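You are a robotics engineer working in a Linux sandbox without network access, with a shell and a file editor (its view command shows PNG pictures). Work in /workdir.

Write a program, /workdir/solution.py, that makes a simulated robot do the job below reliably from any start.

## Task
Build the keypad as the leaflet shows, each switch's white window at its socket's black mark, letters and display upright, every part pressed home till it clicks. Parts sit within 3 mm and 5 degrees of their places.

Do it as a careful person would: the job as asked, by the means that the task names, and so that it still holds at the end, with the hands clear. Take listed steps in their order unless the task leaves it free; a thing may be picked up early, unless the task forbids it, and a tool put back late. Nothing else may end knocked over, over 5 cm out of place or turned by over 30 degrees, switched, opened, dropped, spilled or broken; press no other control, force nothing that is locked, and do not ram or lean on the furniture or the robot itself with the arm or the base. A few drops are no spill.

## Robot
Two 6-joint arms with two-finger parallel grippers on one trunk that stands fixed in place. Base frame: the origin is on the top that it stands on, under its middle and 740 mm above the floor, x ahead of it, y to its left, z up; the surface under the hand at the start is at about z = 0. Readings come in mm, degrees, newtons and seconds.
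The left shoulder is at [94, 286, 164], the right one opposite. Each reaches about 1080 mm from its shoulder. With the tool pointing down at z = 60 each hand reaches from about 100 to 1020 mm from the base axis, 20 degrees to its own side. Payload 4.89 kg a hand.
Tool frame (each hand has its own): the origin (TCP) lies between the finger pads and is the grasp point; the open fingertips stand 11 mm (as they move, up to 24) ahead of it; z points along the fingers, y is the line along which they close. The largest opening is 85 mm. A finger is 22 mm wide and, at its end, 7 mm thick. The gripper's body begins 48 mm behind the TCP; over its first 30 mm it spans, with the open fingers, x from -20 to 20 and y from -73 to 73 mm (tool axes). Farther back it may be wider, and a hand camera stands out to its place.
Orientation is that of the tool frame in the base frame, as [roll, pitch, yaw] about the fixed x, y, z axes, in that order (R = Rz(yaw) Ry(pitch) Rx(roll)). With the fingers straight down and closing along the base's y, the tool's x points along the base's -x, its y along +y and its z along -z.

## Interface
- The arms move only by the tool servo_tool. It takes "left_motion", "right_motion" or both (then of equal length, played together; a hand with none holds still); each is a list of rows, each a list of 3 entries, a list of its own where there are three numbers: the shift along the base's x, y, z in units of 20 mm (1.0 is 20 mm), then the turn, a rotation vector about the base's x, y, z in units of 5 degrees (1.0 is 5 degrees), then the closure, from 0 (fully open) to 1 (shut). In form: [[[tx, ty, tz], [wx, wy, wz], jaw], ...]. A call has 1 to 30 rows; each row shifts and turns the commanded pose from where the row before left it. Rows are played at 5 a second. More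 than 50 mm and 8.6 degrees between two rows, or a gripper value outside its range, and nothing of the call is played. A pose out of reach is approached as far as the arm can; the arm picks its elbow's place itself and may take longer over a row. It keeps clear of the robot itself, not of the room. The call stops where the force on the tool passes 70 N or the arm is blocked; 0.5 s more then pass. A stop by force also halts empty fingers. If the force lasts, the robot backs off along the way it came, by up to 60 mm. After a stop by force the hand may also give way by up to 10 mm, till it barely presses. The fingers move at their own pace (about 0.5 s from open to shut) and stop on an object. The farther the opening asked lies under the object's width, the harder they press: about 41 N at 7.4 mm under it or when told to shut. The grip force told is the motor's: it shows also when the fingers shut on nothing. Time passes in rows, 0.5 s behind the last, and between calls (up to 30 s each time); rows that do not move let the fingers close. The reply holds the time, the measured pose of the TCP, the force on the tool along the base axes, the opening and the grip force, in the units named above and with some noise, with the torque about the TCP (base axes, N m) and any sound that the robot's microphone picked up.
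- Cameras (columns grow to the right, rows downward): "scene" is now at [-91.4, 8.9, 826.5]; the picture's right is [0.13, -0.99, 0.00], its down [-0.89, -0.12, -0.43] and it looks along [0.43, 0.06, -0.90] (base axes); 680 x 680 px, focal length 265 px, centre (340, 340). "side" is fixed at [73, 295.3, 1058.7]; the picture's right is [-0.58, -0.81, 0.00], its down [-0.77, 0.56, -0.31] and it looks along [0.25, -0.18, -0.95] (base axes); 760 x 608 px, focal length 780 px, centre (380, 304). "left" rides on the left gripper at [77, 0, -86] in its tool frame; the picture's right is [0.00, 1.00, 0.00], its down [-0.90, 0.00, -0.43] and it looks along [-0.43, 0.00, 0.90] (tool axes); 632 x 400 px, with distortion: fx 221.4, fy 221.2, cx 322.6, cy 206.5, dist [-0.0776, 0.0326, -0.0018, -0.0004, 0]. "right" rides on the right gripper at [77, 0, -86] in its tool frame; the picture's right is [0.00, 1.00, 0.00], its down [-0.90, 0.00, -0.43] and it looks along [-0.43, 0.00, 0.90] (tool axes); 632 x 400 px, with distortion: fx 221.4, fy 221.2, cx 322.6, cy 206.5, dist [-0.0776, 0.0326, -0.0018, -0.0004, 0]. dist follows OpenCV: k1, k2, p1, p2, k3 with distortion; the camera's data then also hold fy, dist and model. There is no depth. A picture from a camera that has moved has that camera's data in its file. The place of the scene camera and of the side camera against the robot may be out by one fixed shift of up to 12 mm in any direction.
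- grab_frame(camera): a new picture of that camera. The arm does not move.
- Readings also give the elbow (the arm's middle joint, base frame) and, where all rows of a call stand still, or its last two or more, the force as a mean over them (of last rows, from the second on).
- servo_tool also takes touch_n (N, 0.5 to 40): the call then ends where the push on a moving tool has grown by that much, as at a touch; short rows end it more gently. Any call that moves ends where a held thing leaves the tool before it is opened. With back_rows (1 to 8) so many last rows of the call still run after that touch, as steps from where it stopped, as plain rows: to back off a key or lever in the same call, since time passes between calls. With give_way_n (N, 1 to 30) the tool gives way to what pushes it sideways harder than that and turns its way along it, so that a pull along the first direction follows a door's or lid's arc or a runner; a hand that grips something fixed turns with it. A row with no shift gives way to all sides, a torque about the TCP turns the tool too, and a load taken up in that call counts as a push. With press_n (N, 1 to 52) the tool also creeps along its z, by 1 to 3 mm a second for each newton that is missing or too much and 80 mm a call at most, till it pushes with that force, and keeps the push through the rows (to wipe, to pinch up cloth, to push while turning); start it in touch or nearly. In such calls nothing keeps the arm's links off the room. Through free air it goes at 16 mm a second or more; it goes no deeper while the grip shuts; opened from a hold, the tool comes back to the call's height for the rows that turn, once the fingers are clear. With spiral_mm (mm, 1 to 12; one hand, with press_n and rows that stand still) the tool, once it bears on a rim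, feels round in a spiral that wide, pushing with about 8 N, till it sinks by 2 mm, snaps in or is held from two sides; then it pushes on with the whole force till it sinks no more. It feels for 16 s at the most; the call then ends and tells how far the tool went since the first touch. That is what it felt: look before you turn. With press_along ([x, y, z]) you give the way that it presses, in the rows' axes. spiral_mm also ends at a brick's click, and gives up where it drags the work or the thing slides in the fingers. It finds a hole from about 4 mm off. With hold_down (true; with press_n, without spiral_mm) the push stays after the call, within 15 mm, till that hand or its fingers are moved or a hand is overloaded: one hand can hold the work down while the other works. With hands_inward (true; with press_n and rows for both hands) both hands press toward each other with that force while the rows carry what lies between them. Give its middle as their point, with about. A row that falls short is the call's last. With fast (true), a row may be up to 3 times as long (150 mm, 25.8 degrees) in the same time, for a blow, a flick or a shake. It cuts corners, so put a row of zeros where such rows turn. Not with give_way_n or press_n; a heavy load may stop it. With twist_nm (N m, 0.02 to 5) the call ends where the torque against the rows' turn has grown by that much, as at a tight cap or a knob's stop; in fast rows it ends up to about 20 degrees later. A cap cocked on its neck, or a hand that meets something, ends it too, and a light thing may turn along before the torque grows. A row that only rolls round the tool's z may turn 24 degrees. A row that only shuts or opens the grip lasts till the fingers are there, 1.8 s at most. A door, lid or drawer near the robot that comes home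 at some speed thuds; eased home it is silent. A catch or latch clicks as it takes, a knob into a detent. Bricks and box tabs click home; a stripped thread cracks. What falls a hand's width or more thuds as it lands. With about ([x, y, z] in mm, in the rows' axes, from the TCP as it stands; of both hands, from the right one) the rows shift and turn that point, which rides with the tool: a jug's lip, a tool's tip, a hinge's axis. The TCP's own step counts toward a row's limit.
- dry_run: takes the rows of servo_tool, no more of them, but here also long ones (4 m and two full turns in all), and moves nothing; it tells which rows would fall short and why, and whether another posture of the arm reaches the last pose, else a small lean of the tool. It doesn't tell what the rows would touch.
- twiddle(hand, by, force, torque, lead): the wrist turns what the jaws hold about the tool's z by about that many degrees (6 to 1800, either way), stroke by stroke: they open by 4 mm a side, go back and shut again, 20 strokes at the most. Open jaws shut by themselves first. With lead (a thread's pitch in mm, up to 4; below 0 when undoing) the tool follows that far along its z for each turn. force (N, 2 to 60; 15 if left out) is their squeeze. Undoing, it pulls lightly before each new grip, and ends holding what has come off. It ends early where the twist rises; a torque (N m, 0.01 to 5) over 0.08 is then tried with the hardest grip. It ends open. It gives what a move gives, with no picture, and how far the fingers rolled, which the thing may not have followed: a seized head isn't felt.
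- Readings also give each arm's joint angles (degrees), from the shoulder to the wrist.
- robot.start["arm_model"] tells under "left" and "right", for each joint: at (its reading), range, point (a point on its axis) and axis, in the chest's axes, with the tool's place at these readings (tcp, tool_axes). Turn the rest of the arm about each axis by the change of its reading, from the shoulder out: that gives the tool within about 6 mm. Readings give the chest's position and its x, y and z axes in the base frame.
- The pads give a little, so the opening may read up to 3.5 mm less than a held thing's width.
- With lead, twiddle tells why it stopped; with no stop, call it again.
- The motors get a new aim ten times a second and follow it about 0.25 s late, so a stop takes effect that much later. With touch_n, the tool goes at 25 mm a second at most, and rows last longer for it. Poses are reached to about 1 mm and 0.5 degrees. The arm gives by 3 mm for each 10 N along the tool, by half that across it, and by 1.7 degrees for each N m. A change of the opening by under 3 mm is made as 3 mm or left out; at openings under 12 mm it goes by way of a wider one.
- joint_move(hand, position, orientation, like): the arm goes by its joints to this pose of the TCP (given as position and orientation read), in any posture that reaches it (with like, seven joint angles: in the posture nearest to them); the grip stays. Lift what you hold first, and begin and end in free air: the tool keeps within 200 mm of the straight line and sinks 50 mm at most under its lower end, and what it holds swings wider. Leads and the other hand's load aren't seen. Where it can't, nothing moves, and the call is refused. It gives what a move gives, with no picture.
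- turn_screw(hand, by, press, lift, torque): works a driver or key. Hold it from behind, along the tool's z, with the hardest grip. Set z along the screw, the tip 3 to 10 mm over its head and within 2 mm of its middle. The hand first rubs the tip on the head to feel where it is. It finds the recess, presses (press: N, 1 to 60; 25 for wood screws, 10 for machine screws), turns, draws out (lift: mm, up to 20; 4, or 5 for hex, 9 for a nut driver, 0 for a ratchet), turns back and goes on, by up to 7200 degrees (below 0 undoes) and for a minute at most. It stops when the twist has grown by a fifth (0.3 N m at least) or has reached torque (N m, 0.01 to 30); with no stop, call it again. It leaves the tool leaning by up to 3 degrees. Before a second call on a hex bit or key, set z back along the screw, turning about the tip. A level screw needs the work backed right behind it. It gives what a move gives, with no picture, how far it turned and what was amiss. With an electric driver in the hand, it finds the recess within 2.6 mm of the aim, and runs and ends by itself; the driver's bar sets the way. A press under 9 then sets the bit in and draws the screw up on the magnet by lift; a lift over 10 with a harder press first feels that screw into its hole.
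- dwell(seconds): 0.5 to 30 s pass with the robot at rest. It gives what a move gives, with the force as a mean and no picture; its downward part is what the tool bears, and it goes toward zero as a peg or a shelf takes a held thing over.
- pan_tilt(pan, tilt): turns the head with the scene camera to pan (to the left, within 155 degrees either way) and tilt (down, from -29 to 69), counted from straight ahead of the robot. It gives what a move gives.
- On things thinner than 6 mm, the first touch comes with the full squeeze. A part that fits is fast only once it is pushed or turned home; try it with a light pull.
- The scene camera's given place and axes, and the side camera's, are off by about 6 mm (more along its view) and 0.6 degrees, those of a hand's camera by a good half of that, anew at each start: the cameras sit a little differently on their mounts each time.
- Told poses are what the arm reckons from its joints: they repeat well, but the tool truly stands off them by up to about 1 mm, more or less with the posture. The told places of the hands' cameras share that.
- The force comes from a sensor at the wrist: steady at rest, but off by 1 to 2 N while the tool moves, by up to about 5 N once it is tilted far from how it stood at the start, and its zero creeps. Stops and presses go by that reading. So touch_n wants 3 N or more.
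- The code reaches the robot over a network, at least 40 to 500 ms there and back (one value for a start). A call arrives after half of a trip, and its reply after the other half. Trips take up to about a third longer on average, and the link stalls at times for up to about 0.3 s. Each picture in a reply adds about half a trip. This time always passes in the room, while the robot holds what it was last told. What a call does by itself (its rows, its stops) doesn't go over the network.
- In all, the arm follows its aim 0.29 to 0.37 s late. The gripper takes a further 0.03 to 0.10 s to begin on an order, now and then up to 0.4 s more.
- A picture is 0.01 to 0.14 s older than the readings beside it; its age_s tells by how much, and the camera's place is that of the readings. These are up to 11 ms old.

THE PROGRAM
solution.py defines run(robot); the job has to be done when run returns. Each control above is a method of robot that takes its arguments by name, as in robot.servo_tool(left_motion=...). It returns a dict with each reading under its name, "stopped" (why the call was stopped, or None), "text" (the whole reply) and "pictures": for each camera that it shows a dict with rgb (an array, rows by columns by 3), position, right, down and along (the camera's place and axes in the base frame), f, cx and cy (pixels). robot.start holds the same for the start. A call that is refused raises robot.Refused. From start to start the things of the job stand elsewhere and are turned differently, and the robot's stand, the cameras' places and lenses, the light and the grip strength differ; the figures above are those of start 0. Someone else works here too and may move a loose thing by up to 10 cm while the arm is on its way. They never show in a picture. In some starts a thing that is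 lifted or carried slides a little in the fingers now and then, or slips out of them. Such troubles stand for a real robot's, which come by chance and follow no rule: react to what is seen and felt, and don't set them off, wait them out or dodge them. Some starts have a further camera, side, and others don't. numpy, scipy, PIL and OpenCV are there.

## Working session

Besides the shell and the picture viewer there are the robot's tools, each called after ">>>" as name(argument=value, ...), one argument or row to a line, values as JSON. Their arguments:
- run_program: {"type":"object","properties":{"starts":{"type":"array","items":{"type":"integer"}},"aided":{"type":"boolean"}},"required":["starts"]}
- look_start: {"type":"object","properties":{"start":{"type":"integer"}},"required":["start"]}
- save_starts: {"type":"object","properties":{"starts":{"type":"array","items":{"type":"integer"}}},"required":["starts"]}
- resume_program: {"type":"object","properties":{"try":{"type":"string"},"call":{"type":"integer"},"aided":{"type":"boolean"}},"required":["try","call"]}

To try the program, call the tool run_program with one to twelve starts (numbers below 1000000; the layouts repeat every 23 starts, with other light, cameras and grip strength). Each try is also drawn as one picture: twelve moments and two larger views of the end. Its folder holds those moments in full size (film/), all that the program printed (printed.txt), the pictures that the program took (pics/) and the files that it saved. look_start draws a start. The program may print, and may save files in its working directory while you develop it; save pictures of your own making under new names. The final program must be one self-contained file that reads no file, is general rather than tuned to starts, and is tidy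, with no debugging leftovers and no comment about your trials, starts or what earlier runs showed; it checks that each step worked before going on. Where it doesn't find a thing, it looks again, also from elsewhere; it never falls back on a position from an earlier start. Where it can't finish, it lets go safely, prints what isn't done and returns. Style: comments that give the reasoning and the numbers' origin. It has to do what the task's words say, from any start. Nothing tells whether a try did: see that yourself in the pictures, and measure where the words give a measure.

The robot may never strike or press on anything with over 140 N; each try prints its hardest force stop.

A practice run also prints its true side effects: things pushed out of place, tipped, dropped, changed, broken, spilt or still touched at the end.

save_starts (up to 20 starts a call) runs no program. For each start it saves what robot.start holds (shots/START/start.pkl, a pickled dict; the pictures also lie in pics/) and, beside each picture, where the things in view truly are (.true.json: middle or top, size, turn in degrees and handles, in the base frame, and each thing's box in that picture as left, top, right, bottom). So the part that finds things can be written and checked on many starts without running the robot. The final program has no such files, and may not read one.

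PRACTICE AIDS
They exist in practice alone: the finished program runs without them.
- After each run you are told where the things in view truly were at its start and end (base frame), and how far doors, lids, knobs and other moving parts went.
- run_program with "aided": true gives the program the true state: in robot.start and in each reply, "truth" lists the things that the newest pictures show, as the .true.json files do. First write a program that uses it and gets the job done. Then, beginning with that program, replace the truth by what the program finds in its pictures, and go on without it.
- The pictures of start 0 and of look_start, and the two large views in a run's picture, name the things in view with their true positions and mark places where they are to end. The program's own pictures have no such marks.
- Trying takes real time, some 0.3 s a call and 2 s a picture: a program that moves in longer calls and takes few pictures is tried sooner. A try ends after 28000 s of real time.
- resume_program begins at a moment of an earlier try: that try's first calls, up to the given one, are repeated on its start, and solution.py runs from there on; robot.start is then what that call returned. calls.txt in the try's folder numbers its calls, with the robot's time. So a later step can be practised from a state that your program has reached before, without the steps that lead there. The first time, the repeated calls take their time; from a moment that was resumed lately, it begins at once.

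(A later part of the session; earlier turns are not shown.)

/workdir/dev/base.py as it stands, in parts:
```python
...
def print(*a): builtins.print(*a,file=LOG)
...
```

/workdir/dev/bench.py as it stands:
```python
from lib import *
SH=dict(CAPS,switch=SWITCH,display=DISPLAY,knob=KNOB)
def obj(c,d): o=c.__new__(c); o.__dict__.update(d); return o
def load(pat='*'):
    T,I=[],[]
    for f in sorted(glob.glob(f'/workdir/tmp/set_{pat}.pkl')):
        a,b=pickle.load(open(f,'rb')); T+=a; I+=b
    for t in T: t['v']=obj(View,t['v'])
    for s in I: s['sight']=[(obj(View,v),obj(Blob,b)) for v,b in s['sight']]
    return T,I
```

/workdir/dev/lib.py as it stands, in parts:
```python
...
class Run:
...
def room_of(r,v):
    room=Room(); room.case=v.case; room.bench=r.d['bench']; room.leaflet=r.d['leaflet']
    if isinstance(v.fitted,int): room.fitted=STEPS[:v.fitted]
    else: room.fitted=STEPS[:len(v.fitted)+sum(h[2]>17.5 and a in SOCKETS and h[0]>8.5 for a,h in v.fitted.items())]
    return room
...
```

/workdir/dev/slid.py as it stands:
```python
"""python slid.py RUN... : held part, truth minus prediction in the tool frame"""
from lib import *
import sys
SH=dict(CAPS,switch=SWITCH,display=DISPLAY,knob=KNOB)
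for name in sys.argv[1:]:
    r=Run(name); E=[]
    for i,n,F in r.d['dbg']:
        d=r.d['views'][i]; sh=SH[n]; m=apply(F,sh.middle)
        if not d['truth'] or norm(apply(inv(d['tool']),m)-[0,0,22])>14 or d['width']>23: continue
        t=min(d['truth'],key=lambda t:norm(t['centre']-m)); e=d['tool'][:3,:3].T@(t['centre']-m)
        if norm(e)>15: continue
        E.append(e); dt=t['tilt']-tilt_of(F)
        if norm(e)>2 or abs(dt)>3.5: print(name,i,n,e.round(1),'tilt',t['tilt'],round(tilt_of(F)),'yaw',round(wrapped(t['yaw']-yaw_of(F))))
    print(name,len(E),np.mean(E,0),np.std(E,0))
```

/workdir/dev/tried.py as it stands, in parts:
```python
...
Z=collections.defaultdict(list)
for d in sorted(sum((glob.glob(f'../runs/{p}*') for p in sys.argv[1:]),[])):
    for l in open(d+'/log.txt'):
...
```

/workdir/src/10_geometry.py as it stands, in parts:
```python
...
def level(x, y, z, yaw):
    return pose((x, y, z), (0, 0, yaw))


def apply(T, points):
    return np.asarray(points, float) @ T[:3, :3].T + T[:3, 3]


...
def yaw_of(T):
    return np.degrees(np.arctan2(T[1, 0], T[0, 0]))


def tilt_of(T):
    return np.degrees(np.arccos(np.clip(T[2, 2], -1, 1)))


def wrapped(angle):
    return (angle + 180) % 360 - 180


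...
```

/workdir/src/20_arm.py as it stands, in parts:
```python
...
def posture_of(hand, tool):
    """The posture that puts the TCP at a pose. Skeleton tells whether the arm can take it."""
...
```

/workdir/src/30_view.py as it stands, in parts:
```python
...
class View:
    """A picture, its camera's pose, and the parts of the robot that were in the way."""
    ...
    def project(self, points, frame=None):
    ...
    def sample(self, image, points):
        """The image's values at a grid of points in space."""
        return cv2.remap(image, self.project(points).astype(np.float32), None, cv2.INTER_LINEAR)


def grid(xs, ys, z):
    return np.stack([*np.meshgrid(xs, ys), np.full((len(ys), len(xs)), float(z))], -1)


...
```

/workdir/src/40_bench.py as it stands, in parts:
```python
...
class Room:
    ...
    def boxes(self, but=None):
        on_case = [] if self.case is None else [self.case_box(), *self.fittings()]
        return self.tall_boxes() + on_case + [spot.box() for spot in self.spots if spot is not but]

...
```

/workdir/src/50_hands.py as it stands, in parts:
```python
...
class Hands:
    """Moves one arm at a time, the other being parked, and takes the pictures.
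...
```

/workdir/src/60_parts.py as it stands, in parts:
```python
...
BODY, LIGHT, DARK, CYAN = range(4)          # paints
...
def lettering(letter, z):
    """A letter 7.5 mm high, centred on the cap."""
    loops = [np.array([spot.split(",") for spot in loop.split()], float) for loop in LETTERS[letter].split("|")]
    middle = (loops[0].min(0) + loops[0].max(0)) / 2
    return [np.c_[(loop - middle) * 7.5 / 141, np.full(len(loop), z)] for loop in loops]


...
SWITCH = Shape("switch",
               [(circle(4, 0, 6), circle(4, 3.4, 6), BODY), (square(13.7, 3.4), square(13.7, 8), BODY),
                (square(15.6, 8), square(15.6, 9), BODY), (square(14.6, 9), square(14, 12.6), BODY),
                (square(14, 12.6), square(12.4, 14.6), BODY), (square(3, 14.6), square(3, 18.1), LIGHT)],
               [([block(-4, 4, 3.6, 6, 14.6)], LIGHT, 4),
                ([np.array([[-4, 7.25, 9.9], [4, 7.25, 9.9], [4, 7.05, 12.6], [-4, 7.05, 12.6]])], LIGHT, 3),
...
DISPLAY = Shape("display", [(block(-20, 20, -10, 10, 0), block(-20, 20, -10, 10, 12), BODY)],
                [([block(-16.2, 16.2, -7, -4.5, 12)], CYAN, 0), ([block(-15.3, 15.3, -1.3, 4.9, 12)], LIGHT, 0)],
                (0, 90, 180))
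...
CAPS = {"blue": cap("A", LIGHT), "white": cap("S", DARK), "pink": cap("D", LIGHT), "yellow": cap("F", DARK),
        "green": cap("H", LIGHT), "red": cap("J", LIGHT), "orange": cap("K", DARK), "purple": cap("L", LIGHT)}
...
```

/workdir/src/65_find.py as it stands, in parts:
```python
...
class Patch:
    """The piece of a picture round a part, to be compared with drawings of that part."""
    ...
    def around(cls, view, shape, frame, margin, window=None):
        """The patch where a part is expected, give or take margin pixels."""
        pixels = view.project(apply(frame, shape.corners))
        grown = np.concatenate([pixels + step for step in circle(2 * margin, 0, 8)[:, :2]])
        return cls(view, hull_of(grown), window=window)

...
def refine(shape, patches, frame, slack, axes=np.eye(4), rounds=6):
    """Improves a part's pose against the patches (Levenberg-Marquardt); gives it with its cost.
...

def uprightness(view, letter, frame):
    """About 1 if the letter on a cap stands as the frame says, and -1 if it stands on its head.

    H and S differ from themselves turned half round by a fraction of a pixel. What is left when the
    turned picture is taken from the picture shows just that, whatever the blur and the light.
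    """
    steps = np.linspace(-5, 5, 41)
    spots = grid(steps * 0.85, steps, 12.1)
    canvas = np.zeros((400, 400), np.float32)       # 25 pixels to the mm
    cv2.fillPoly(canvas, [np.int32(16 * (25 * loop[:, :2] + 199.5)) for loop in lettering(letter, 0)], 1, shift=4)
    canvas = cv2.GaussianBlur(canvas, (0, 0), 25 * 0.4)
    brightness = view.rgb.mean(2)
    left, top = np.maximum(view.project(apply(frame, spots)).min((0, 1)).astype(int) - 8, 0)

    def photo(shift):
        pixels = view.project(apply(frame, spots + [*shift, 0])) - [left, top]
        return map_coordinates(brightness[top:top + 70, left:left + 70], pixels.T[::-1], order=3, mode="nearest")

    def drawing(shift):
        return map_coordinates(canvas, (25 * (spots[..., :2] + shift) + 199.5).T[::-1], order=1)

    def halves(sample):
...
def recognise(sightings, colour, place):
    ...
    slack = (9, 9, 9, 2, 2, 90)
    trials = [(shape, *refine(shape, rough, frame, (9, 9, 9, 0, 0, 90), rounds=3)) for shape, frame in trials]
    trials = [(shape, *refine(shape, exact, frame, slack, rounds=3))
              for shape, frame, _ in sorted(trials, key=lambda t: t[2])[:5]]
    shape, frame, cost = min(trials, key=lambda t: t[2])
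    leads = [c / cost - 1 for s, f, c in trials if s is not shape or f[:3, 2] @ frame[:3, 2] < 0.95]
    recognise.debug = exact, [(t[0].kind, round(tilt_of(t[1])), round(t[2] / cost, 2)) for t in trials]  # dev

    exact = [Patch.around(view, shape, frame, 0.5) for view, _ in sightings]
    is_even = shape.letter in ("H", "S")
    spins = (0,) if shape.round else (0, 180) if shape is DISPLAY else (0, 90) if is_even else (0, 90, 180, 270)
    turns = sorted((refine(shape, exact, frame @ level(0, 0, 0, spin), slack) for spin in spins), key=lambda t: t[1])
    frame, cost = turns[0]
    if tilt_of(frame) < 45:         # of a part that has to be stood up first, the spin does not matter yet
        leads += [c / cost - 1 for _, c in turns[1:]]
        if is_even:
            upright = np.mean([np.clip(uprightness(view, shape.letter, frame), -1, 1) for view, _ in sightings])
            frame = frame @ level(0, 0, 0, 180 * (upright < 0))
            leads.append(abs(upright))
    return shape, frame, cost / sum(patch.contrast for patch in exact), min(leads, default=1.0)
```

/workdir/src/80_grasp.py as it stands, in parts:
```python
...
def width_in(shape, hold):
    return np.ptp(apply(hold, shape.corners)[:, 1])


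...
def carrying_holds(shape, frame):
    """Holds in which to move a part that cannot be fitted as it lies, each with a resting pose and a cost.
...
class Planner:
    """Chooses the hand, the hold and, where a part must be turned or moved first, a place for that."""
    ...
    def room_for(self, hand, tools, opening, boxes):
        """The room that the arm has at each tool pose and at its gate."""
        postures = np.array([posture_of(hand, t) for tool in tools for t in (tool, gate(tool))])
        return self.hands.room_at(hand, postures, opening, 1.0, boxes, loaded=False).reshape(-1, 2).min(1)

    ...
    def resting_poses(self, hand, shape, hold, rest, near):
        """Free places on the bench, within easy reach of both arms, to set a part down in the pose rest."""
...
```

```bash
cd /workdir
cd dev; ls; cat > t2.py <<'E'
from lib import *
r=Run('021_start82')
L=open(r.dir+'/log.txt').read().split('\n')
i=[int(l.split()[1]) for l in L[104:108] if l.strip().startswith('pic')]; print(i)
v=r[i[-1]]; room=room_of(r,v); room.doubt=4
class FR: pass
fr=FR(); T=v.tool
fr.start={'left_position':T[:3,3],'left_orientation':Rotation.from_matrix(T[:3,:3]).as_euler('xyz',degrees=True),'left_grip_width':30,'right_grip_width':30}
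h=Hands(fr,room); h.active='left'; P=Planner(h)
n,F=[(n,F) for k,n,F in r.d['dbg'] if k>i[-1]][0]
print(n,F,tilt_of(F))
for hold,rest,cost in sorted(carrying_holds(SWITCH,F),key=lambda t:t[2])[:14]:
    tool=F@inv(hold); print(round(cost),round(tilt_of(rest)),posture_of('left',tool).round(),P.room_for('left',[tool],width_in(SWITCH,hold)+9,room.boxes()),P.room_for('left',[rest@inv(hold)],width_in(SWITCH,hold)+9,[]),len(P.resting_poses('left',SWITCH,hold,rest,F[:3,3])))
for t in v.truth: print(t['name'],t['centre'],t.get('size'),t.get('foot_top_z'))
E
python t2.py; grep -n "green switch" -A12 ../runs/020_start82/log.txt | grep "seen\|grasp\|SETB" | head
```

```text
b1.py
b2.py
b3.py
b4.py
b5.py
b6.py
b7.py
b8.py
base.py
bench.py
build.sh
cam.py
case0.py
case1.py
case1L.py
col0.py
col1.py
colr.py
crops.py
dbg.py
e1.py
e2.py
e3.py
e4.py
e5.py
e6.py
e7.py
e8.py
exp_grip.py
fail0.py
fit0.py
hue0.py
j.py
kin.py
kin0.py
leaf.py
leaf1.py
leaf2.py
let0.py
lib.py
mkset.py
plan0.py
reach0.py
sheet.py
slid.py
sumlog.py
surv0.py
t1.py
top.py
tried.py
truth.py
w2.py
w3.py
w4.py
wire.py
wrap.py
x.py
[49, 50]
switch [[ -0.47   0.12   0.87 367.56]
 [  0.88   0.08   0.46 445.37]
 [ -0.01   0.99  -0.15   9.14]
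 [  0.     0.     0.     1.  ]] 98.37525730279695
196 32 [-30. 356.  29.  14.  90. 178.] [-1000.] [1.87] 95
196 32 [-30. 356.  29.  14.  90.  -2.] [1.9] [1.87] 82
196 98 [-30. 287.  29.  -0.  90.  -2.] [3.65] [3.65] 162
196 98 [-30. 287.  29.   0.  90. 178.] [-1000.] [3.65] 162
199 98 [-30. 287.  29.   0.  90.  88.] [3.67] [3.67] 162
199 98 [-30. 287.  29.  -0.  90. -92.] [3.67] [3.67] 162
201 32 [-30. 410.  30.  27.  91. 179.] [-1000.] [1.96] 118
201 32 [-30. 410.  30.  27.  91.  -1.] [3.03] [1.96] 102
204 98 [-30. 291.  29.  -0.  90.  -2.] [3.65] [3.65] 162
204 98 [-30. 283.  29.  -0.  90.  -2.] [3.65] [3.65] 162
204 98 [-30. 283.  29.   0.  90. 178.] [-1000.] [3.65] 162
204 98 [-30. 291.  29.   0.  90. 178.] [-1000.] [3.65] 162
206 32 [-29. 490.  26.  50.  91.  -1.] [1.91] [3.28] 131
206 32 [-29. 490.  26.  50.  91. 179.] [-1000.] [3.28] 142
keypad case [361.0, 49.0, 18.0] [250.0, 92.0, 35.0] [0.0, 35.0]
key switch [351.0, 132.0, 23.0] [16.0, 16.0, 18.0] [14.0, 32.0]
key switch [349.0, 113.0, 23.0] [16.0, 16.0, 18.0] [14.0, 32.0]
key switch [376.0, 450.0, 8.0] [16.0, 16.0, 18.0] [-2.0, 17.0]
key switch [235.0, 355.0, 9.0] [16.0, 16.0, 18.0] [0.0, 18.0]
key switch [261.0, 500.0, 9.0] [16.0, 16.0, 18.0] [0.0, 18.0]
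key switch [238.0, 160.0, 9.0] [16.0, 16.0, 18.0] [0.0, 18.0]
key switch [179.0, 159.0, 9.0] [16.0, 16.0, 18.0] [0.0, 18.0]
key switch [250.0, 260.0, 9.0] [16.0, 16.0, 18.0] [0.0, 18.0]
score display [447.0, -120.0, 6.0] [40.0, 20.0, 12.0] [0.0, 12.0]
tall keycap [441.0, -198.0, 6.0] [18.0, 18.0, 12.0] [0.0, 12.0]
tall keycap [344.0, -146.0, 6.0] [18.0, 18.0, 12.0] [0.0, 12.0]
tall keycap [189.0, 8.0, 6.0] [18.0, 18.0, 12.0] [0.0, 12.0]
tall keycap [222.0, -202.0, 6.0] [18.0, 18.0, 12.0] [0.0, 12.0]
tall keycap [167.0, -64.0, 6.0] [18.0, 18.0, 12.0] [0.0, 12.0]
tall keycap [405.0, -382.0, 6.0] [18.0, 18.0, 12.0] [0.0, 12.0]
```

```bash
cd /workdir; cat src/30_view.py; cat dev/mkset.py dev/b6.py; ls -la tmp/*.pkl; du -sh runs
```

```text
# ---------------------------------------------------------------------- pictures

class View:
    """A picture, its camera's pose, and the parts of the robot that were in the way."""

    def __init__(self, picture, mount=np.eye(4), blockers=(), hand=None):
        self.rgb = np.ascontiguousarray(np.asarray(picture["rgb"])[..., :3], np.uint8)
        axes = np.array([picture["right"], picture["down"], picture["along"]], float).T
        self.told = pose(picture["position"], Rotation.from_matrix(axes).as_rotvec(degrees=True))
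        self.frame = self.told @ mount
        self.focal = np.array([picture["f"], picture.get("fy", picture["f"])], float)
        self.centre = np.array([picture["cx"], picture["cy"]], float)
        self.bending = np.array(picture.get("dist", [0] * 5), float)
        self.blockers, self.hand = list(blockers), hand
        self.tool = None        # the pose of the hand that bears the camera

    @property
    def eye(self):
        return self.frame[:3, 3]

    def pale(self):
        """Green and blue together: white things stand out from wood in these."""
        return self.rgb[..., 1:].mean(2, dtype=np.float32)

    def project(self, points, frame=None):
        frame = self.frame if frame is None else frame
        seen = (points - frame[:3, 3]) @ frame[:3, :3]
        depth = np.maximum(seen[..., 2], 1e-3)
        x, y = np.clip(seen[..., 0] / depth, -5, 5), np.clip(seen[..., 1] / depth, -5, 5)
        k1, k2, p1, p2, k3 = self.bending
        r2 = x * x + y * y
        grown = 1 + r2 * (k1 + r2 * (k2 + r2 * k3))
        return self.centre + self.focal * np.stack([x * grown + 2 * p1 * x * y + p2 * (r2 + 2 * x * x),
                                                    y * grown + 2 * p2 * x * y + p1 * (r2 + 2 * y * y)], -1)

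    def rays(self, pixels):
        straight = cv2.undistortPointsIter(
            ((np.reshape(pixels, (-1, 1, 2)) - self.centre) / self.focal), np.eye(3), self.bending,
            None, None, (cv2.TERM_CRITERIA_COUNT, 20, 0)).reshape(-1, 2)
        rays = np.c_[straight, np.ones(len(straight))] @ self.frame[:3, :3].T
        return rays / norm(rays, axis=1, keepdims=True)

    def on_plane(self, pixels, z):
        """Where the pixels' rays come down to a height; far away if they never do."""
        rays = self.rays(pixels)
        return self.eye + rays * ((z - self.eye[2]) / np.minimum(rays[:, 2:], -1e-3))

    def sees(self, points, boxes=(), border=4):
        points = np.atleast_2d(points)
        pixels = self.project(points)
        seen = np.all((pixels > border) & (pixels < np.array(self.rgb.shape[1::-1]) - 1 - border), -1)
        for box in [*self.blockers, *boxes]:
            seen[seen] = ~box.hides(self.eye, points[seen])
        return seen

    def sample(self, image, points):
        """The image's values at a grid of points in space."""
        return cv2.remap(image, self.project(points).astype(np.float32), None, cv2.INTER_LINEAR)


def grid(xs, ys, z):
    return np.stack([*np.meshgrid(xs, ys), np.full((len(ys), len(xs)), float(z))], -1)


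def rectangle_edges(middle, half, spacing, bright_inside):
    """Spots on a level rectangle's sides, each with a step along the side and one to its brighter face."""
    edges = []
    for axis, side in itertools.product((0, 1), (-1, 1)):
        out, along = side * np.eye(3)[axis], np.eye(3)[1 - axis]
        count = max(1, int(2 * half[1 - axis] / spacing))
        for share in (np.arange(count) + 1) / (count + 1) * 2 - 1:
            spot = np.array(middle) + out * half[axis] + along * share * half[1 - axis]
            edges.append([spot, spot + 0.1 * along, spot + (-0.1 if bright_inside else 0.1) * out])
    return np.array(edges)


def find_edges(view, edges, reach, boxes):
    """For edges expected in a picture: which were found, at what pixels, and the way across them."""
    spot, along, bright = np.moveaxis(view.project(edges), 1, 0)
    across = (along - spot)[:, ::-1] * [-1, 1]
    across *= (np.sign(((bright - spot) * across).sum(1)) / (norm(across, axis=1) + 1e-9))[:, None]
    offsets = np.arange(-reach, reach + 0.01, 0.25)
    lines = spot[:, None] + offsets[:, None] * across[:, None]
    levels = map_coordinates(view.pale(), [lines[..., 1], lines[..., 0]], order=3, mode="nearest")
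    slopes = 4 * gaussian_filter1d(levels, 2, axis=1, order=1)
    peak, rows = slopes[:, 1:-1].argmax(1) + 1, np.arange(len(edges))
    before, top, after = (slopes[rows, peak + k] for k in (-1, 0, 1))
    offset = offsets[peak] + 0.125 * (before - after) / np.minimum(before - 2 * top + after, -1e-6)
    expected = view.sees(edges[:, 0], boxes)
    found = expected & (top > 0.08 * levels.max(1) + 2) & (np.abs(offset) < reach - 0.3)
    return expected, found, spot + offset[:, None] * across, across


def fit_edges(views, edges, guess, reaches, slack, boxes=(), remount=False):
    """The level pose that lays a thing's edges on those in the pictures, and the share that agree.

    slack is how far x, y, z and yaw may be from the guess. With remount, the error of the camera's
    mount is found too, and each picture may be off by the arm's own error of about 0.4 mm.
    """
    slack = np.r_[slack, [3, 3, 3, 0.5, 0.5, 0.5] + [0.4] * 3 * len(views) if remount else []]

    def unpack(x):
        mount = pose(x[4:7], x[7:10]) if remount else None
        frames = [moved(view.told @ mount, x[10 + 3 * k:13 + 3 * k]) if remount else view.frame
                  for k, view in enumerate(views)]
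        return moved(guess, x[:3], (0, 0, x[3])), mount, frames

    def misses(x):
        thing, _, frames = unpack(x)
        spots = apply(thing, edges[:, 0])
        return np.concatenate([((view.project(spots[found], frame) - pixels[found]) * across[found]).sum(1)
                               for view, frame, (_, found, pixels, across) in zip(views, frames, marks)])

    x, thing, mount = np.zeros(len(slack)), guess, None
    for reach in reaches:
        marks = [find_edges(view, apply(thing, edges), reach, boxes) for view in views]
        x = least_squares(lambda x: np.r_[misses(x), 0.3 * x / slack], x, loss="soft_l1", f_scale=0.3).x
        thing, mount, frames = unpack(x)
        for view, frame in zip(views, frames):
            view.frame = frame
    expected = sum(mark[0].sum() for mark in marks)
    return thing, (np.abs(misses(x)) < reaches[-1] / 2).sum() / max(expected, 30), mount
"""collects small crops for benchmarks: tracks (pre/hold/after) and inspections"""
from lib import *
import re,sys,os
SH=dict(CAPS,switch=SWITCH,display=DISPLAY,knob=KNOB)
def crop(v,p,R=70):
    c=v.project(p).astype(int); lo=np.maximum(c-R,0); w=View.__new__(View); w.__dict__.update(v.__dict__)
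    w.rgb=v.rgb[lo[1]:c[1]+R,lo[0]:c[0]+R].copy(); w.centre=v.centre-lo; w.blockers=[]; w.truth=w.case=w.fitted=None; return w,lo
for name in sys.argv[1:]:
  for d in sorted(glob.glob(f'/workdir/runs/{name}*')):
    nm=os.path.basename(d); out=f'/workdir/tmp/set_{nm}.pkl'
    if os.path.exists(out): continue
    r=Run(nm); D={}; T=[]; I=[]
    for i,n,F in r.d['dbg']: D[i]=(n,F)
    pics=[]; grp=0
    for l in open(d+'/log.txt'):
        s=l.split()
        if not s: continue
        if s[0]=='pic': i=int(s[1]); pics.append(i)
        if s[0]=='==': pics=[]
        if s[0] in('pre','hold','after') and i in D:
            grp+=s[0]=='pre'; n,F=D[i]; v=r[i]; m=apply(F,SH[n].middle)
            t=min(v.truth,key=lambda t:norm(t['centre']-m)) if v.truth else None
            if t and norm(t['centre']-m)>12: t=None
            if s[0]=='pre':
                q=[np.array(x.split(),float) for x in re.findall(r'\[([^\]]*)\]',l)]; F=moved(F,-q[0],-q[1])
            if s[0]=='after':
                room=Room(); room.case=v.case; room.fitted=dict(v.fitted); at=min(SOCKETS+[DISPLAY_AT]+SHAFTS,key=lambda a:norm(apply(v.case,(*a,0))[:2]-m[:2])); room.fitted[at]=SH[n].half*[1,1,2]+[0,0,SEATS[SH[n].kind].home]
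                c,share,_=fit_edges([v],room.case_edges(v.eye),room.case,(4,2.5,2),(5,5,1,3),room.fittings()); F=c@level(*at,SEATS[SH[n].kind].home,0)
            T.append(dict(kind=s[0],run=nm,i=i,grp=grp,n=n,F=F,v=crop(v,m)[0].__dict__,t=t))
        if s[0]=='seen' and len(pics)>=2:
            p=np.array(re.findall(r'\[([^\]]*)\]',l)[0].split(),float)+[0,0,6]; sight=[]; t=None
            for k in pics[-2:]:
                v=r[k]; room=Room(); room.case=v.case; room.fitted=v.fitted; room.bench=r.d['bench']; room.leaflet=r.d['leaflet']
                B=[b for b in find_blobs(v,r.d['white'][v.hand],room) if norm(b.place[:2]-p[:2])<16 and not b.is_cut and norm(b.place-v.eye)<260 and b.colour!='tray']
                if not B or not v.truth: break
                b=B[0]; w,lo=crop(v,b.place); b.hull=b.hull-lo.astype(np.float32); sight.append((w.__dict__,b.__dict__))
                t=min(v.truth,key=lambda t:norm(t['centre']-b.place))
            if len(sight)==2 and norm(t['centre']-b.place)<10: I.append(dict(run=nm,i=pics[-1],colour=s[1],sight=sight,t=t))
    pickle.dump((T,I),open(out,'wb')); print(nm,len(T),len(I))
"""recognition benchmark"""
from bench import *
import collections,time,sys
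from multiprocessing import Pool
T,I=load(sys.argv[1] if len(sys.argv)>1 else '*')
KIND={'key switch':'switch','score display':'display'}
def kind(t): return KIND.get(t['name'],'cap' if 'cap' in t['name'] else 'knob')
def one(k):
    s=I[k]; sh,f,un,lead=S.recognise(s['sight'],s['colour']); t=s['t']
    dy=0 if sh.round or t['tilt']>10 else wrapped(yaw_of(f)-t['yaw'])
    return k,sh.kind,kind(t),tilt_of(f),t['tilt'],dy,un,lead,norm(apply(f,sh.middle)-t['centre']),S.recognise.debug[1]
def evaluate(ks,show=True):
    with Pool(2) as p: R=p.map(one,ks)
    bad=[r for r in R if r[1]!=r[2] or abs(r[3]-r[4])>12 or abs(r[5])>10]
    ok=[r for r in R if r not in bad]
    print(len(R),'wrong',len(bad),'low lead',sum(r[7]<.25 for r in ok),'un',np.percentile([r[6] for r in ok],[50,95,100]),'tipped leads',np.sort([r[7] for r in ok if r[4]>10]))
    for r in R:
        if show and (r in bad or r[7]<.25 or r[6]>.2): s=I[r[0]]; print('  ','BAD' if r in bad else 'ok ',r[0],s['run'][-7:],s['i'],s['colour'],r[1],r[2],np.array(r[3:9]),r[9])
    return R
if __name__=='__main__':
    t0=time.time(); print(len(I),sum(s['t']['tilt']>10 for s in I))
    evaluate([k for k,s in enumerate(I) if s['t']['tilt']>10 or k%3==0]); print(time.time()-t0)
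-rw-r--r-- 1 agent agent    12479 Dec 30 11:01 tmp/b3.pkl
-rw-r--r-- 1 agent agent      615 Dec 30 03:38 tmp/cal0.pkl
-rw-r--r-- 1 agent agent      447 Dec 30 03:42 tmp/cal0L.pkl
-rw-r--r-- 1 agent agent   179017 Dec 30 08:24 tmp/hue.pkl
-rw-r--r-- 1 agent agent  9464147 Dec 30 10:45 tmp/set_019_start46.pkl
-rw-r--r-- 1 agent agent  8984203 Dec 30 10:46 tmp/set_019_start49.pkl
-rw-r--r-- 1 agent agent  7846083 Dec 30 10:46 tmp/set_019_start51.pkl
-rw-r--r-- 1 agent agent  7788711 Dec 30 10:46 tmp/set_020_start70.pkl
-rw-r--r-- 1 agent agent  4434298 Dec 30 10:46 tmp/set_020_start71.pkl
-rw-r--r-- 1 agent agent 11381377 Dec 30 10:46 tmp/set_020_start73.pkl
-rw-r--r-- 1 agent agent  8805249 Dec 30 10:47 tmp/set_020_start78.pkl
-rw-r--r-- 1 agent agent  1858244 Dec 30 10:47 tmp/set_020_start79.pkl
-rw-r--r-- 1 agent agent  1139121 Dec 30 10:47 tmp/set_020_start80.pkl
-rw-r--r-- 1 agent agent  1139330 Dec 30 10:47 tmp/set_020_start82.pkl
-rw-r--r-- 1 agent agent  8205776 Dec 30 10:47 tmp/set_020_start83.pkl
3.6G	runs
```

```bash
cd /workdir/dev; df -h /workdir | tail -1; cat > t3.py <<'E'
from lib import *
import re,os
out=[]
for d in sorted(glob.glob('/workdir/runs/02[01]*')):
    r=Run(os.path.basename(d)); pics=[]
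    for l in open(d+'/log.txt'):
        s=l.split()
        if not s: continue
        if s[0]=='==': pics=[]
        if s[0]=='pic': pics.append(int(s[1]))
        if s[0]=='seen' and s[2]=='cap' and float(s[s.index('tilt')+1])<12 and float(s[s.index('un')+1])<.3:
            p=np.array(re.findall(r'\[([^\]]*)\]',l)[0].split(),float); F=level(*p,float(s[s.index('yaw')+1]))
            for i in pics[-2:]:
                v=r[i]
                if not v.truth or norm(v.eye-p)>230: continue
                t=min(v.truth,key=lambda t:norm(t['centre']-p-[0,0,6]))
                if norm(t['centre']-p-[0,0,6])>5: continue
                c=v.project(p).astype(int); lo=np.maximum(c-60,0); v.rgb=v.rgb[lo[1]:c[1]+60,lo[0]:c[0]+60].copy(); v.centre=v.centre-lo; v.blockers=[]; v.truth=None
                out.append((d[-7:],i,s[1],F,t['yaw'],v.__dict__,float(s[s.index('lead')+1])))
pickle.dump(out,open('../tmp/letters.pkl','wb')); print(len(out))
E
python t3.py; cat > t4.py <<'E'
from lib import *
import collections
D=pickle.load(open('../tmp/letters.pkl','rb'))
def legibility(view, shape, frame, blur=0.45, half=5.0):
    steps=np.arange(-half-1.5,half+1.51,0.25)
    photo=view.sample(view.rgb.mean(2,dtype=np.float32),apply(frame,grid(steps,steps,12.1)))
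    n=int(2*half*4)+1
    canvas=np.zeros((n*4,n*4),np.float32)
    cv2.fillPoly(canvas,[np.int32(16*(16*loop[:,:2]+n*2-0.5)) for loop in lettering(shape.letter,0)],1,shift=4)
    drawing=cv2.resize(cv2.GaussianBlur(canvas,(0,0),16*blur),(n,n),interpolation=cv2.INTER_AREA)
    sign=1 if shape.paints[-2]==LIGHT else -1
    return cv2.matchTemplate(photo,sign*drawing,cv2.TM_CCOEFF_NORMED).max()
for kw in (dict(),dict(half=4.5),dict(blur=.3),dict(blur=.6)):
    M=collections.defaultdict(list); print(kw)
    for run,i,col,F,yaw,vd,lead in D:
        v=View.__new__(View); v.__dict__.update(vd); sh=CAPS[col]
        k=round(wrapped(yaw-yaw_of(F))/90)
        sc=np.array([legibility(v,sh,F@level(0,0,0,90*(k+j)),**kw) for j in range(4)])
        oth=sc[[1,3]] if sh.letter in 'HS' else sc[1:]
        M[sh.letter].append((sc[0]-oth.max(),sc[0]))
        if not kw and (k or sc[0]-oth.max()<.08): print(run,i,col,k,sc,lead)
    for L,a in M.items(): a=np.array(a); print('  ',L,len(a),'margin',np.percentile(a[:,0],[0,5,50]),'score',np.percentile(a[:,1],[0,5,50]))
E
python t4.py
```

```text
/dev/vda        252G  5.2G   76G   7% /
246
{}
start73 174 pink 0 [0.93 0.81 0.86 0.82] 0.16
start79 131 pink -2 [0.9  0.74 0.77 0.66] 0.06
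start79 132 pink -2 [0.98 0.75 0.85 0.77] 0.06
start79 132 pink -2 [0.97 0.75 0.85 0.77] 0.07
start79 133 pink -2 [0.98 0.75 0.84 0.77] 0.07
start79 133 pink -2 [0.97 0.76 0.84 0.76] 0.06
start79 134 pink -2 [0.98 0.75 0.85 0.76] 0.06
   J 40 margin [0.44 0.46 0.52] score [0.92 0.94 0.97]
   F 48 margin [0.22 0.25 0.35] score [0.85 0.87 0.96]
   D 58 margin [0.07 0.1  0.13] score [0.87 0.91 0.97]
   A 30 margin [0.31 0.33 0.36] score [0.95 0.96 0.98]
   S 30 margin [0.57 0.59 0.63] score [0.9  0.94 0.97]
   H 38 margin [0.55 0.59 0.66] score [0.92 0.93 0.98]
   K 2 margin [0.14 0.14 0.2 ] score [0.89 0.89 0.89]
{'half': 4.5}
   J 40 margin [0.45 0.5  0.57] score [0.93 0.94 0.97]
   F 48 margin [0.24 0.25 0.37] score [0.86 0.87 0.96]
   D 58 margin [0.09 0.12 0.15] score [0.89 0.92 0.96]
   A 30 margin [0.37 0.38 0.41] score [0.95 0.96 0.98]
   S 30 margin [0.64 0.67 0.72] score [0.92 0.94 0.96]
   H 38 margin [0.68 0.71 0.78] score [0.92 0.94 0.98]
   K 2 margin [0.15 0.16 0.22] score [0.88 0.89 0.9 ]
{'blur': 0.3}
   J 40 margin [0.44 0.46 0.52] score [0.91 0.92 0.96]
   F 48 margin [0.22 0.24 0.36] score [0.82 0.84 0.97]
   D 58 margin [0.07 0.11 0.14] score [0.87 0.89 0.96]
   A 30 margin [0.33 0.34 0.38] score [0.94 0.94 0.97]
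   S 30 margin [0.6  0.61 0.65] score [0.9  0.94 0.97]
   H 38 margin [0.54 0.58 0.67] score [0.89 0.91 0.97]
   K 2 margin [0.14 0.15 0.22] score [0.85 0.85 0.86]
{'blur': 0.6}
   J 40 margin [0.43 0.45 0.5 ] score [0.91 0.93 0.97]
   F 48 margin [0.19 0.24 0.34] score [0.81 0.88 0.93]
   D 58 margin [0.06 0.09 0.11] score [0.86 0.91 0.96]
   A 30 margin [0.29 0.31 0.33] score [0.94 0.94 0.97]
   S 30 margin [0.53 0.55 0.59] score [0.88 0.91 0.94]
   H 38 margin [0.55 0.58 0.64] score [0.91 0.95 0.98]
   K 2 margin [0.13 0.13 0.18] score [0.9  0.9  0.92]
```

```bash
cd /workdir; python - <<'E'
import re
p='src/65_find.py'; s=open(p).read()
s=s.replace('''def uprightness(view, letter, frame):
    """About 1 if''','''def drawn_letter(letter, spots):
    """How much ink a cap's letter has at a grid of spots, blurred as the lens does."""
    canvas = np.zeros((400, 400), np.float32)       # 25 pixels to the mm
    cv2.fillPoly(canvas, [np.int32(16 * (25 * loop[:, :2] + 199.5)) for loop in lettering(letter, 0)], 1, shift=4)
    return map_coordinates(cv2.GaussianBlur(canvas, (0, 0), 25 * 0.4), (25 * spots[..., 1::-1] + 199.5).transpose(2, 0, 1),
                           order=1)


def legibility(view, shape, frame):
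    """How well a cap's top matches its letter standing as the frame says, give or take 1.5 mm; 1 at best."""
    wide, narrow = (grid(steps, steps, 12.1) for steps in (np.arange(-6, 6.1, 0.25), np.arange(-4.5, 4.6, 0.25)))
    photo = view.sample(view.rgb.mean(2, dtype=np.float32), apply(frame, wide))
    ink = 1 if LIGHT in shape.paints else -1
    return cv2.matchTemplate(photo, ink * drawn_letter(shape.letter, narrow), cv2.TM_CCOEFF_NORMED).max()


def uprightness(view, letter, frame):
    """About 1 if''')
s=s.replace('''    canvas = np.zeros((400, 400), np.float32)       # 25 pixels to the mm
    cv2.fillPoly(canvas, [np.int32(16 * (25 * loop[:, :2] + 199.5)) for loop in lettering(letter, 0)], 1, shift=4)
    canvas = cv2.GaussianBlur(canvas, (0, 0), 25 * 0.4)
    brightness''','''    brightness''')
s=s.replace('''        return map_coordinates(canvas, (25 * (spots[..., :2] + shift) + 199.5).T[::-1], order=1)
''','''        return drawn_letter(letter, spots + [*shift, 0]).T
''')
a=s.index('    exact = [Patch.around(view, shape, frame, 0.5) for view, _ in sightings]\n    is_even'); b=s.index('    return shape, frame, cost / sum(patch.contrast for patch in exact)')
s=s[:a]+'''    views, is_even = [view for view, _ in sightings], shape.letter in ("H", "S")
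    exact = [Patch.around(view, shape, frame, 0.5) for view in views]
    spins = (0,) if shape.round else (0, 180) if shape is DISPLAY else (0, 90) if is_even else (0, 90, 180, 270)
    frames = [frame @ level(0, 0, 0, spin) for spin in spins]
    stands = tilt_of(frame) < 45        # of a part that has to be stood up first, the spin does not matter yet
    if stands and shape.letter:         # a letter is read by itself, so that the cap's surroundings cannot sway it
        scores = [np.mean([legibility(view, shape, turned) for view in views]) for turned in frames]
        frames = [frames[np.argmax(scores)]]
        leads.append(4 * np.diff(sorted(scores))[-1])       # D and K match themselves turned by 0.1 less
    turns = sorted((refine(shape, exact, turned, slack) for turned in frames), key=lambda t: t[1])
    frame, cost = turns[0]
    leads += [c / cost - 1 for _, c in turns[1:] if stands]
    if stands and is_even:
        upright = np.mean([np.clip(uprightness(view, shape.letter, frame), -1, 1) for view in views])
        frame = frame @ level(0, 0, 0, 180 * (upright < 0))
        leads.append(abs(upright))
'''+s[b:]
open(p,'w').write(s)
E
cd dev; sed -i 's/^                if not v.truth or norm(v.eye-p)>230: continue/                if not v.truth or norm(v.eye-p)>230: continue\n                v.truth.append(dict(centre=p+[0,0,10.5],yaw=yaw_of(F)))/' t3.py; python t3.py; cat > t4.py <<'E'
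from lib import *
import collections,time
D=pickle.load(open('../tmp/letters.pkl','rb'))
M=collections.defaultdict(list); U=[]; t0=time.time()
for run,i,col,F,yaw,vd,lead in D:
    v=View.__new__(View); v.__dict__.update(vd); sh=CAPS[col]
    k=round(wrapped(yaw-yaw_of(F))/90)
    sc=np.array([legibility(v,sh,F@level(0,0,0,90*(k+j))) for j in range(4)])
    oth=sc[[1,3]] if sh.letter in 'HS' else sc[1:]
    M[sh.letter].append((sc[0]-oth.max(),sc[0]))
    if sh.letter in 'HS': U.append(uprightness(v,sh.letter,F@level(0,0,0,90*k)))
for L,a in M.items(): a=np.array(a); print('  ',L,len(a),'margin',np.percentile(a[:,0],[0,5,50]),'score',np.percentile(a[:,1],[0,5,50]))
print(np.sort(U),time.time()-t0)
E
python t4.py
```

```text
306
   J 40 margin [0.45 0.5  0.57] score [0.93 0.94 0.97]
   F 48 margin [0.25 0.26 0.38] score [0.85 0.86 0.97]
   D 58 margin [0.09 0.13 0.16] score [0.89 0.91 0.96]
   L 30 margin [0.49 0.52 0.6 ] score [0.94 0.95 0.97]
   A 30 margin [0.37 0.38 0.42] score [0.95 0.96 0.98]
   S 30 margin [0.65 0.68 0.73] score [0.92 0.95 0.97]
   H 38 margin [0.68 0.7  0.78] score [0.91 0.93 0.98]
   K 32 margin [0.15 0.21 0.35] score [0.77 0.86 0.97]
[-0.2   0.56  0.57  0.59  0.65  0.69  0.73  0.74  0.75  0.8   0.8   0.82  0.84  0.92  0.93  0.93  0.95  0.95  0.95  0.95  0.96  0.96  0.98  0.99  1.01  1.01  1.02  1.02
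  1.05  1.05  1.09  1.1   1.1   1.11  1.11  1.11  1.12  1.12  1.12  1.13  1.13  1.17  1.18  1.18  1.19  1.19  1.2   1.2   1.2   1.22  1.24  1.25  1.26  1.26  1.26  1.27
  1.27  1.28  1.28  1.29  1.3   1.33  1.34  1.34  1.35  1.37  1.38  1.59] 25.29100799560547
```

```bash
cd /workdir/dev; cat > pushes.py <<'E'
"""python pushes.py PREFIX.. : sinks per step without a snap; snap forces"""
import re,glob,numpy as np,collections,sys
np.set_printoptions(precision=1,suppress=True,linewidth=220)
Z=collections.defaultdict(list); SN=collections.defaultdict(list)
for d in sorted(sum((glob.glob(f'../runs/{p}*') for p in sys.argv[1:]),[])):
    prev=None
    for l in open(d+'/log.txt'):
        s=l.split()
        if not s: continue
        if s[0]=='==': kind=s[s.index('t')-1]
        if s[0]=='push':
            a,f=[np.array(x.split(),float) for x in re.findall(r'\[([^\]]*)\]',l)]; key=(kind,'tips' if float(s[-2])<5 else 'held')
            if s[-1]=='True': SN[key].append(prev[1] if prev else 0)
            elif prev and prev[1]>10 and f[2]>prev[1]-15: Z[key].append((prev[0]-a[2],prev[1]))
            prev=(a[2],f[2])
        elif s[0]!='!': prev=None
for k,a in sorted(Z.items()):
    a=np.array(a); print(k,len(a),'sinks>.35:',[(round(x,1),round(f)) for x,f in sorted(a.tolist()) if x>.35])
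for k,a in sorted(SN.items()): print(k,len(a),'force before snap',np.percentile(a,[0,25,50,75,100]))
E
python pushes.py 020 021; grep -c "upside down" ../runs/02[01]*/log.txt | tr '\n' ' '; python tried.py 021; python slid.py $(cd ../runs; ls -d 021*) 2>&1 | cut -c1-120 | tail -50
```

```text
('cap', 'held') 118 sinks>.35: [(0.5, 13), (0.6, 23), (0.6, 15), (0.7, 17), (0.7, 18), (0.8, 20), (0.8, 23), (0.8, 13), (0.9, 13), (0.9, 14), (0.9, 14), (0.9, 17), (0.9, 15), (0.9, 20), (1.0, 23), (1.0, 11), (1.0, 19), (1.0, 23), (1.0, 25), (1.1, 17), (1.1, 20), (1.2, 14), (1.4, 20)]
('cap', 'tips') 13 sinks>.35: []
('display', 'held') 35 sinks>.35: [(0.9, 17), (1.0, 31), (1.2, 22)]
('display', 'tips') 13 sinks>.35: []
('knob', 'held') 46 sinks>.35: [(0.5, 15), (0.5, 19), (0.7, 18), (0.9, 14), (0.9, 17), (1.0, 19), (1.1, 13), (1.1, 20), (1.3, 21), (1.4, 19), (1.5, 21), (1.5, 21), (1.7, 20), (1.7, 20), (1.9, 21), (1.9, 21), (2.2, 21)]
('knob', 'tips') 24 sinks>.35: [(0.8, 22)]
('switch', 'held') 210 sinks>.35: [(0.4, 15), (0.6, 19), (0.7, 10), (0.7, 12), (0.7, 19), (0.7, 21), (0.7, 21), (0.7, 20), (0.8, 13), (0.8, 15), (0.8, 16), (0.8, 17), (0.8, 17), (0.8, 22), (0.8, 24), (0.9, 13), (0.9, 19), (0.9, 22), (0.9, 28), (0.9, 10), (1.0, 22), (1.0, 15), (1.0, 21), (1.0, 23), (1.0, 26), (1.1, 15), (1.1, 22), (1.1, 10), (1.1, 13), (1.1, 14), (1.1, 15), (1.1, 17), (1.1, 19), (1.1, 21), (1.1, 21), (1.1, 22), (1.1, 23), (1.1, 23), (1.2, 14), (1.2, 19), (1.2, 20), (1.3, 23), (1.3, 31)]
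('switch', 'tips') 67 sinks>.35: []
('cap', 'held') 88 force before snap [ 5.  11.8 17.1 19.7 25.7]
('display', 'held') 8 force before snap [14.6 19.8 23.4 26.7 27.6]
('display', 'tips') 3 force before snap [29.9 31.1 32.2 32.5 32.8]
('knob', 'held') 12 force before snap [ 8.8 12.8 15.9 17.8 20.8]
('knob', 'tips') 10 force before snap [19.3 22.  22.5 23.6 27. ]
('switch', 'held') 71 force before snap [ 8.7 11.6 15.9 20.7 27. ]
('switch', 'tips') 8 force before snap [10.8 14.2 16.8 18.7 23.1]
../runs/020_start70/log.txt:0 ../runs/020_start71/log.txt:0 ../runs/020_start73/log.txt:0 ../runs/020_start78/log.txt:0 ../runs/020_start79/log.txt:0 ../runs/020_start80/log.txt:0 ../runs/020_start82/log.txt:0 ../runs/020_start83/log.txt:0 ../runs/021_start100/log.txt:0 ../runs/021_start104/log.txt:0 ../runs/021_start107/log.txt:0 ../runs/021_start108/log.txt:0 ../runs/021_start109/log.txt:0 ../runs/021_start70/log.txt:0 ../runs/021_start71/log.txt:0 ../runs/021_start79/log.txt:0 ../runs/021_start80/log.txt:0 ../runs/021_start82/log.txt:0 ../runs/021_start98/log.txt:0 ../runs/021_start99/log.txt:0 switch 127 h [0.4 0.7 0.8 0.8 0.9 0.9 0.9 1.  1.  1.  1.  1.1 1.1 1.2 1.2 1.2 1.3 1.3 1.3 1.4 1.4 1.4 1.5 1.6 1.6 1.6 1.7 1.8 1.9 3.  3.  3.2 3.4 3.5 3.6 3.9 4.2 4.2 4.3 4.6 5.1 5.3 6.3]
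  first hit 0.74 later hits x [-0.5 -0.3 -0.2 -0.2 -0.2 -0.1 -0.1 -0.1 -0.1 -0.   0.1  0.2  0.2  0.2  0.3  0.3  0.3  0.4  0.4  0.4  0.5  0.6  0.7  0.7  1.2  1.2  1.5] y [-0.6 -0.4 -0.4 -0.4 -0.4 -0.3 -0.3 -0.2 -0.2 -0.2 -0.1 -0.1 -0.1  0.   0.  -0.  -0.   0.   0.   0.1  0.1  0.1  0.1  0.2  0.3  0.4  0.4]
display 17 h [0.8 1.  1.  1.1 1.1 1.2 1.2 1.3 1.4 1.5 1.6 1.9 1.9 2.5 2.6 4.1 4.3]
  first hit 0.82 later hits x [-0.4 -0.   0.3  0.6] y [-0.5 -0.4 -0.   0.2]
cap 97 h [-0.6  0.5  0.6  0.8  0.8  0.8  0.8  0.9  0.9  0.9  1.   1.   1.   1.1  1.1  1.1  1.2  1.2  1.2  1.2  1.3  1.3  1.3  1.4  1.4  1.4  1.4  1.4  1.5  1.5  1.5  1.5  1.5  1.6  1.6  1.7  1.7  1.8  1.8  1.9  2.1  2.2  2.3
  2.3  2.6  2.8  3.5  3.7  4.2]
  first hit 0.94 later hits x [0.1 0.8 0.8] y [-0.3 -0.1 -0.1]
knob 42 h [-0.2  0.5  0.6  0.6  0.8  1.1  1.1  1.1  1.2  1.2  1.2  1.3  1.4  1.4  1.5  1.6  1.6  1.6  1.8  1.9  3.   3.5  6.   6.9  7.1  7.4  7.5  7.6  7.6  7.8  7.8  8.1  8.2  8.2  8.2  8.3  8.3  8.3  8.4  8.5  9.2  9.6]
  first hit 0.23 later hits x [-1.5 -0.7 -0.7 -0.4 -0.3 -0.3 -0.1 -0.1  0.   0.   0.1  0.2  0.3  0.3  0.4  0.6  0.6  0.6] y [-0.8 -0.6 -0.4 -0.3 -0.1 -0.   0.   0.1  0.3  0.3  0.3  0.3  0.4  0.4  0.5  0.6  0.6  0.7]
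021_start100 98 switch [ 0.1  0.6 -0.1] tilt 5 0 yaw 0
021_start100 51 [-0.24  0.05  0.15] [0.58 0.44 0.28]
021_start104 49 switch [ 1.1 -0.  -3.8] tilt 1 0 yaw 0
021_start104 50 switch [ 1.3 -0.2 -3.9] tilt 1 0 yaw -1
021_start104 51 switch [ 1.5 -0.6 -3.7] tilt 1 0 yaw 0
021_start104 76 switch [-0.  -1.4  0.2] tilt 4 0 yaw 0
021_start104 77 switch [ 0.4 -0.5  0.2] tilt 5 0 yaw 0
021_start104 78 switch [-0.1 -0.3  0.3] tilt 4 0 yaw 0
021_start104 91 switch [ 0.2  0.  -0. ] tilt 4 0 yaw 0
021_start104 96 switch [-1.1 -0.6  1.6] tilt 31 31 yaw 0
021_start104 118 switch [1.4 0.1 0.7] tilt 101 93 yaw -3
021_start104 119 switch [1.2 0.3 0.9] tilt 101 93 yaw -2
021_start104 120 switch [ 0.9 -0.2  0.4] tilt 40 32 yaw -3
021_start104 65 [-0.09 -0.17  0.14] [0.65 0.36 0.96]
021_start107 45 [-0.13  0.03  0.17] [0.55 0.48 0.33]
021_start108 46 switch [-1.  -0.5  1.1] tilt 28 32 yaw 4
021_start108 47 switch [-0.7 -0.6  0.3] tilt 28 32 yaw 4
021_start108 48 switch [-1.3 -0.4  0.4] tilt 28 32 yaw 5
021_start108 143 green [0.1 0.2 3.1] tilt 0 0 yaw 0
021_start108 54 [0.04 0.05 0.28] [0.61 0.51 0.55]
021_start109 162 red [1.9 0.2 2.7] tilt 2 0 yaw 0
021_start109 54 [-0.13  0.19  0.38] [0.68 0.51 0.57]
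021_start70 66 switch [ 0.9  1.1 -0. ] tilt 6 0 yaw 0
021_start70 67 switch [1.  1.2 0.2] tilt 5 0 yaw 0
021_start70 68 switch [ 0.5  0.9 -0. ] tilt 6 0 yaw 0
021_start70 81 switch [ 0.3  1.7 -0. ] tilt 5 0 yaw 0
021_start70 82 switch [ 0.5  0.9 -0.4] tilt 5 0 yaw 0
021_start70 83 switch [ 0.1  0.6 -0.3] tilt 5 0 yaw 0
021_start70 95 switch [-1.3  0.1  0.8] tilt 124 148 yaw 73
021_start70 96 switch [-2.1  0.2  0.2] tilt 125 148 yaw 73
021_start70 97 switch [-2.4  0.2  0.8] tilt 125 148 yaw 73
021_start70 101 switch [ 0.4 -0.2  0.6] tilt 101 94 yaw 0
021_start70 102 switch [ 0.8 -0.4 -0.1] tilt 101 94 yaw 0
021_start70 103 switch [0.1 0.  1.4] tilt 39 32 yaw 2
021_start70 171 red [0.4 0.7 2.3] tilt 2 0 yaw 0
021_start70 57 [-0.16 -0.03  0.26] [0.77 0.63 0.53]
021_start71 32 switch [-0.5 -0.6  0. ] tilt 7 0 yaw 0
021_start71 33 switch [-0.7 -0.5 -0.6] tilt 7 0 yaw 0
021_start71 34 switch [-1.2  0.1 -0.7] tilt 7 0 yaw 0
021_start71 54 [0.15 0.06 0.17] [0.54 0.42 0.37]
021_start79 136 pink [ 0.7 -0.3 -1. ] tilt 5 0 yaw 179
021_start79 137 pink [ 0.7 -0.4 -0.9] tilt 4 0 yaw 179
021_start79 138 pink [ 0.6 -0.2 -0.7] tilt 4 0 yaw 179
021_start79 57 [-0.12 -0.13  0.07] [0.45 0.37 0.44]
021_start80 47 switch [ 0.1 -0.2 -0.3] tilt 4 0 yaw 0
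021_start80 121 yellow [ 1.  -1.3  1.1] tilt 0 0 yaw -1
021_start80 48 [0.13 0.   0.08] [0.6  0.48 0.39]
021_start82 54 [-0.39 -0.06 -0.02] [0.34 0.35 0.35]
021_start98 48 [ 0.04 -0.02  0.1 ] [0.42 0.29 0.24]
021_start99 51 [-0.46  0.04  0.18] [0.47 0.36 0.31]
```

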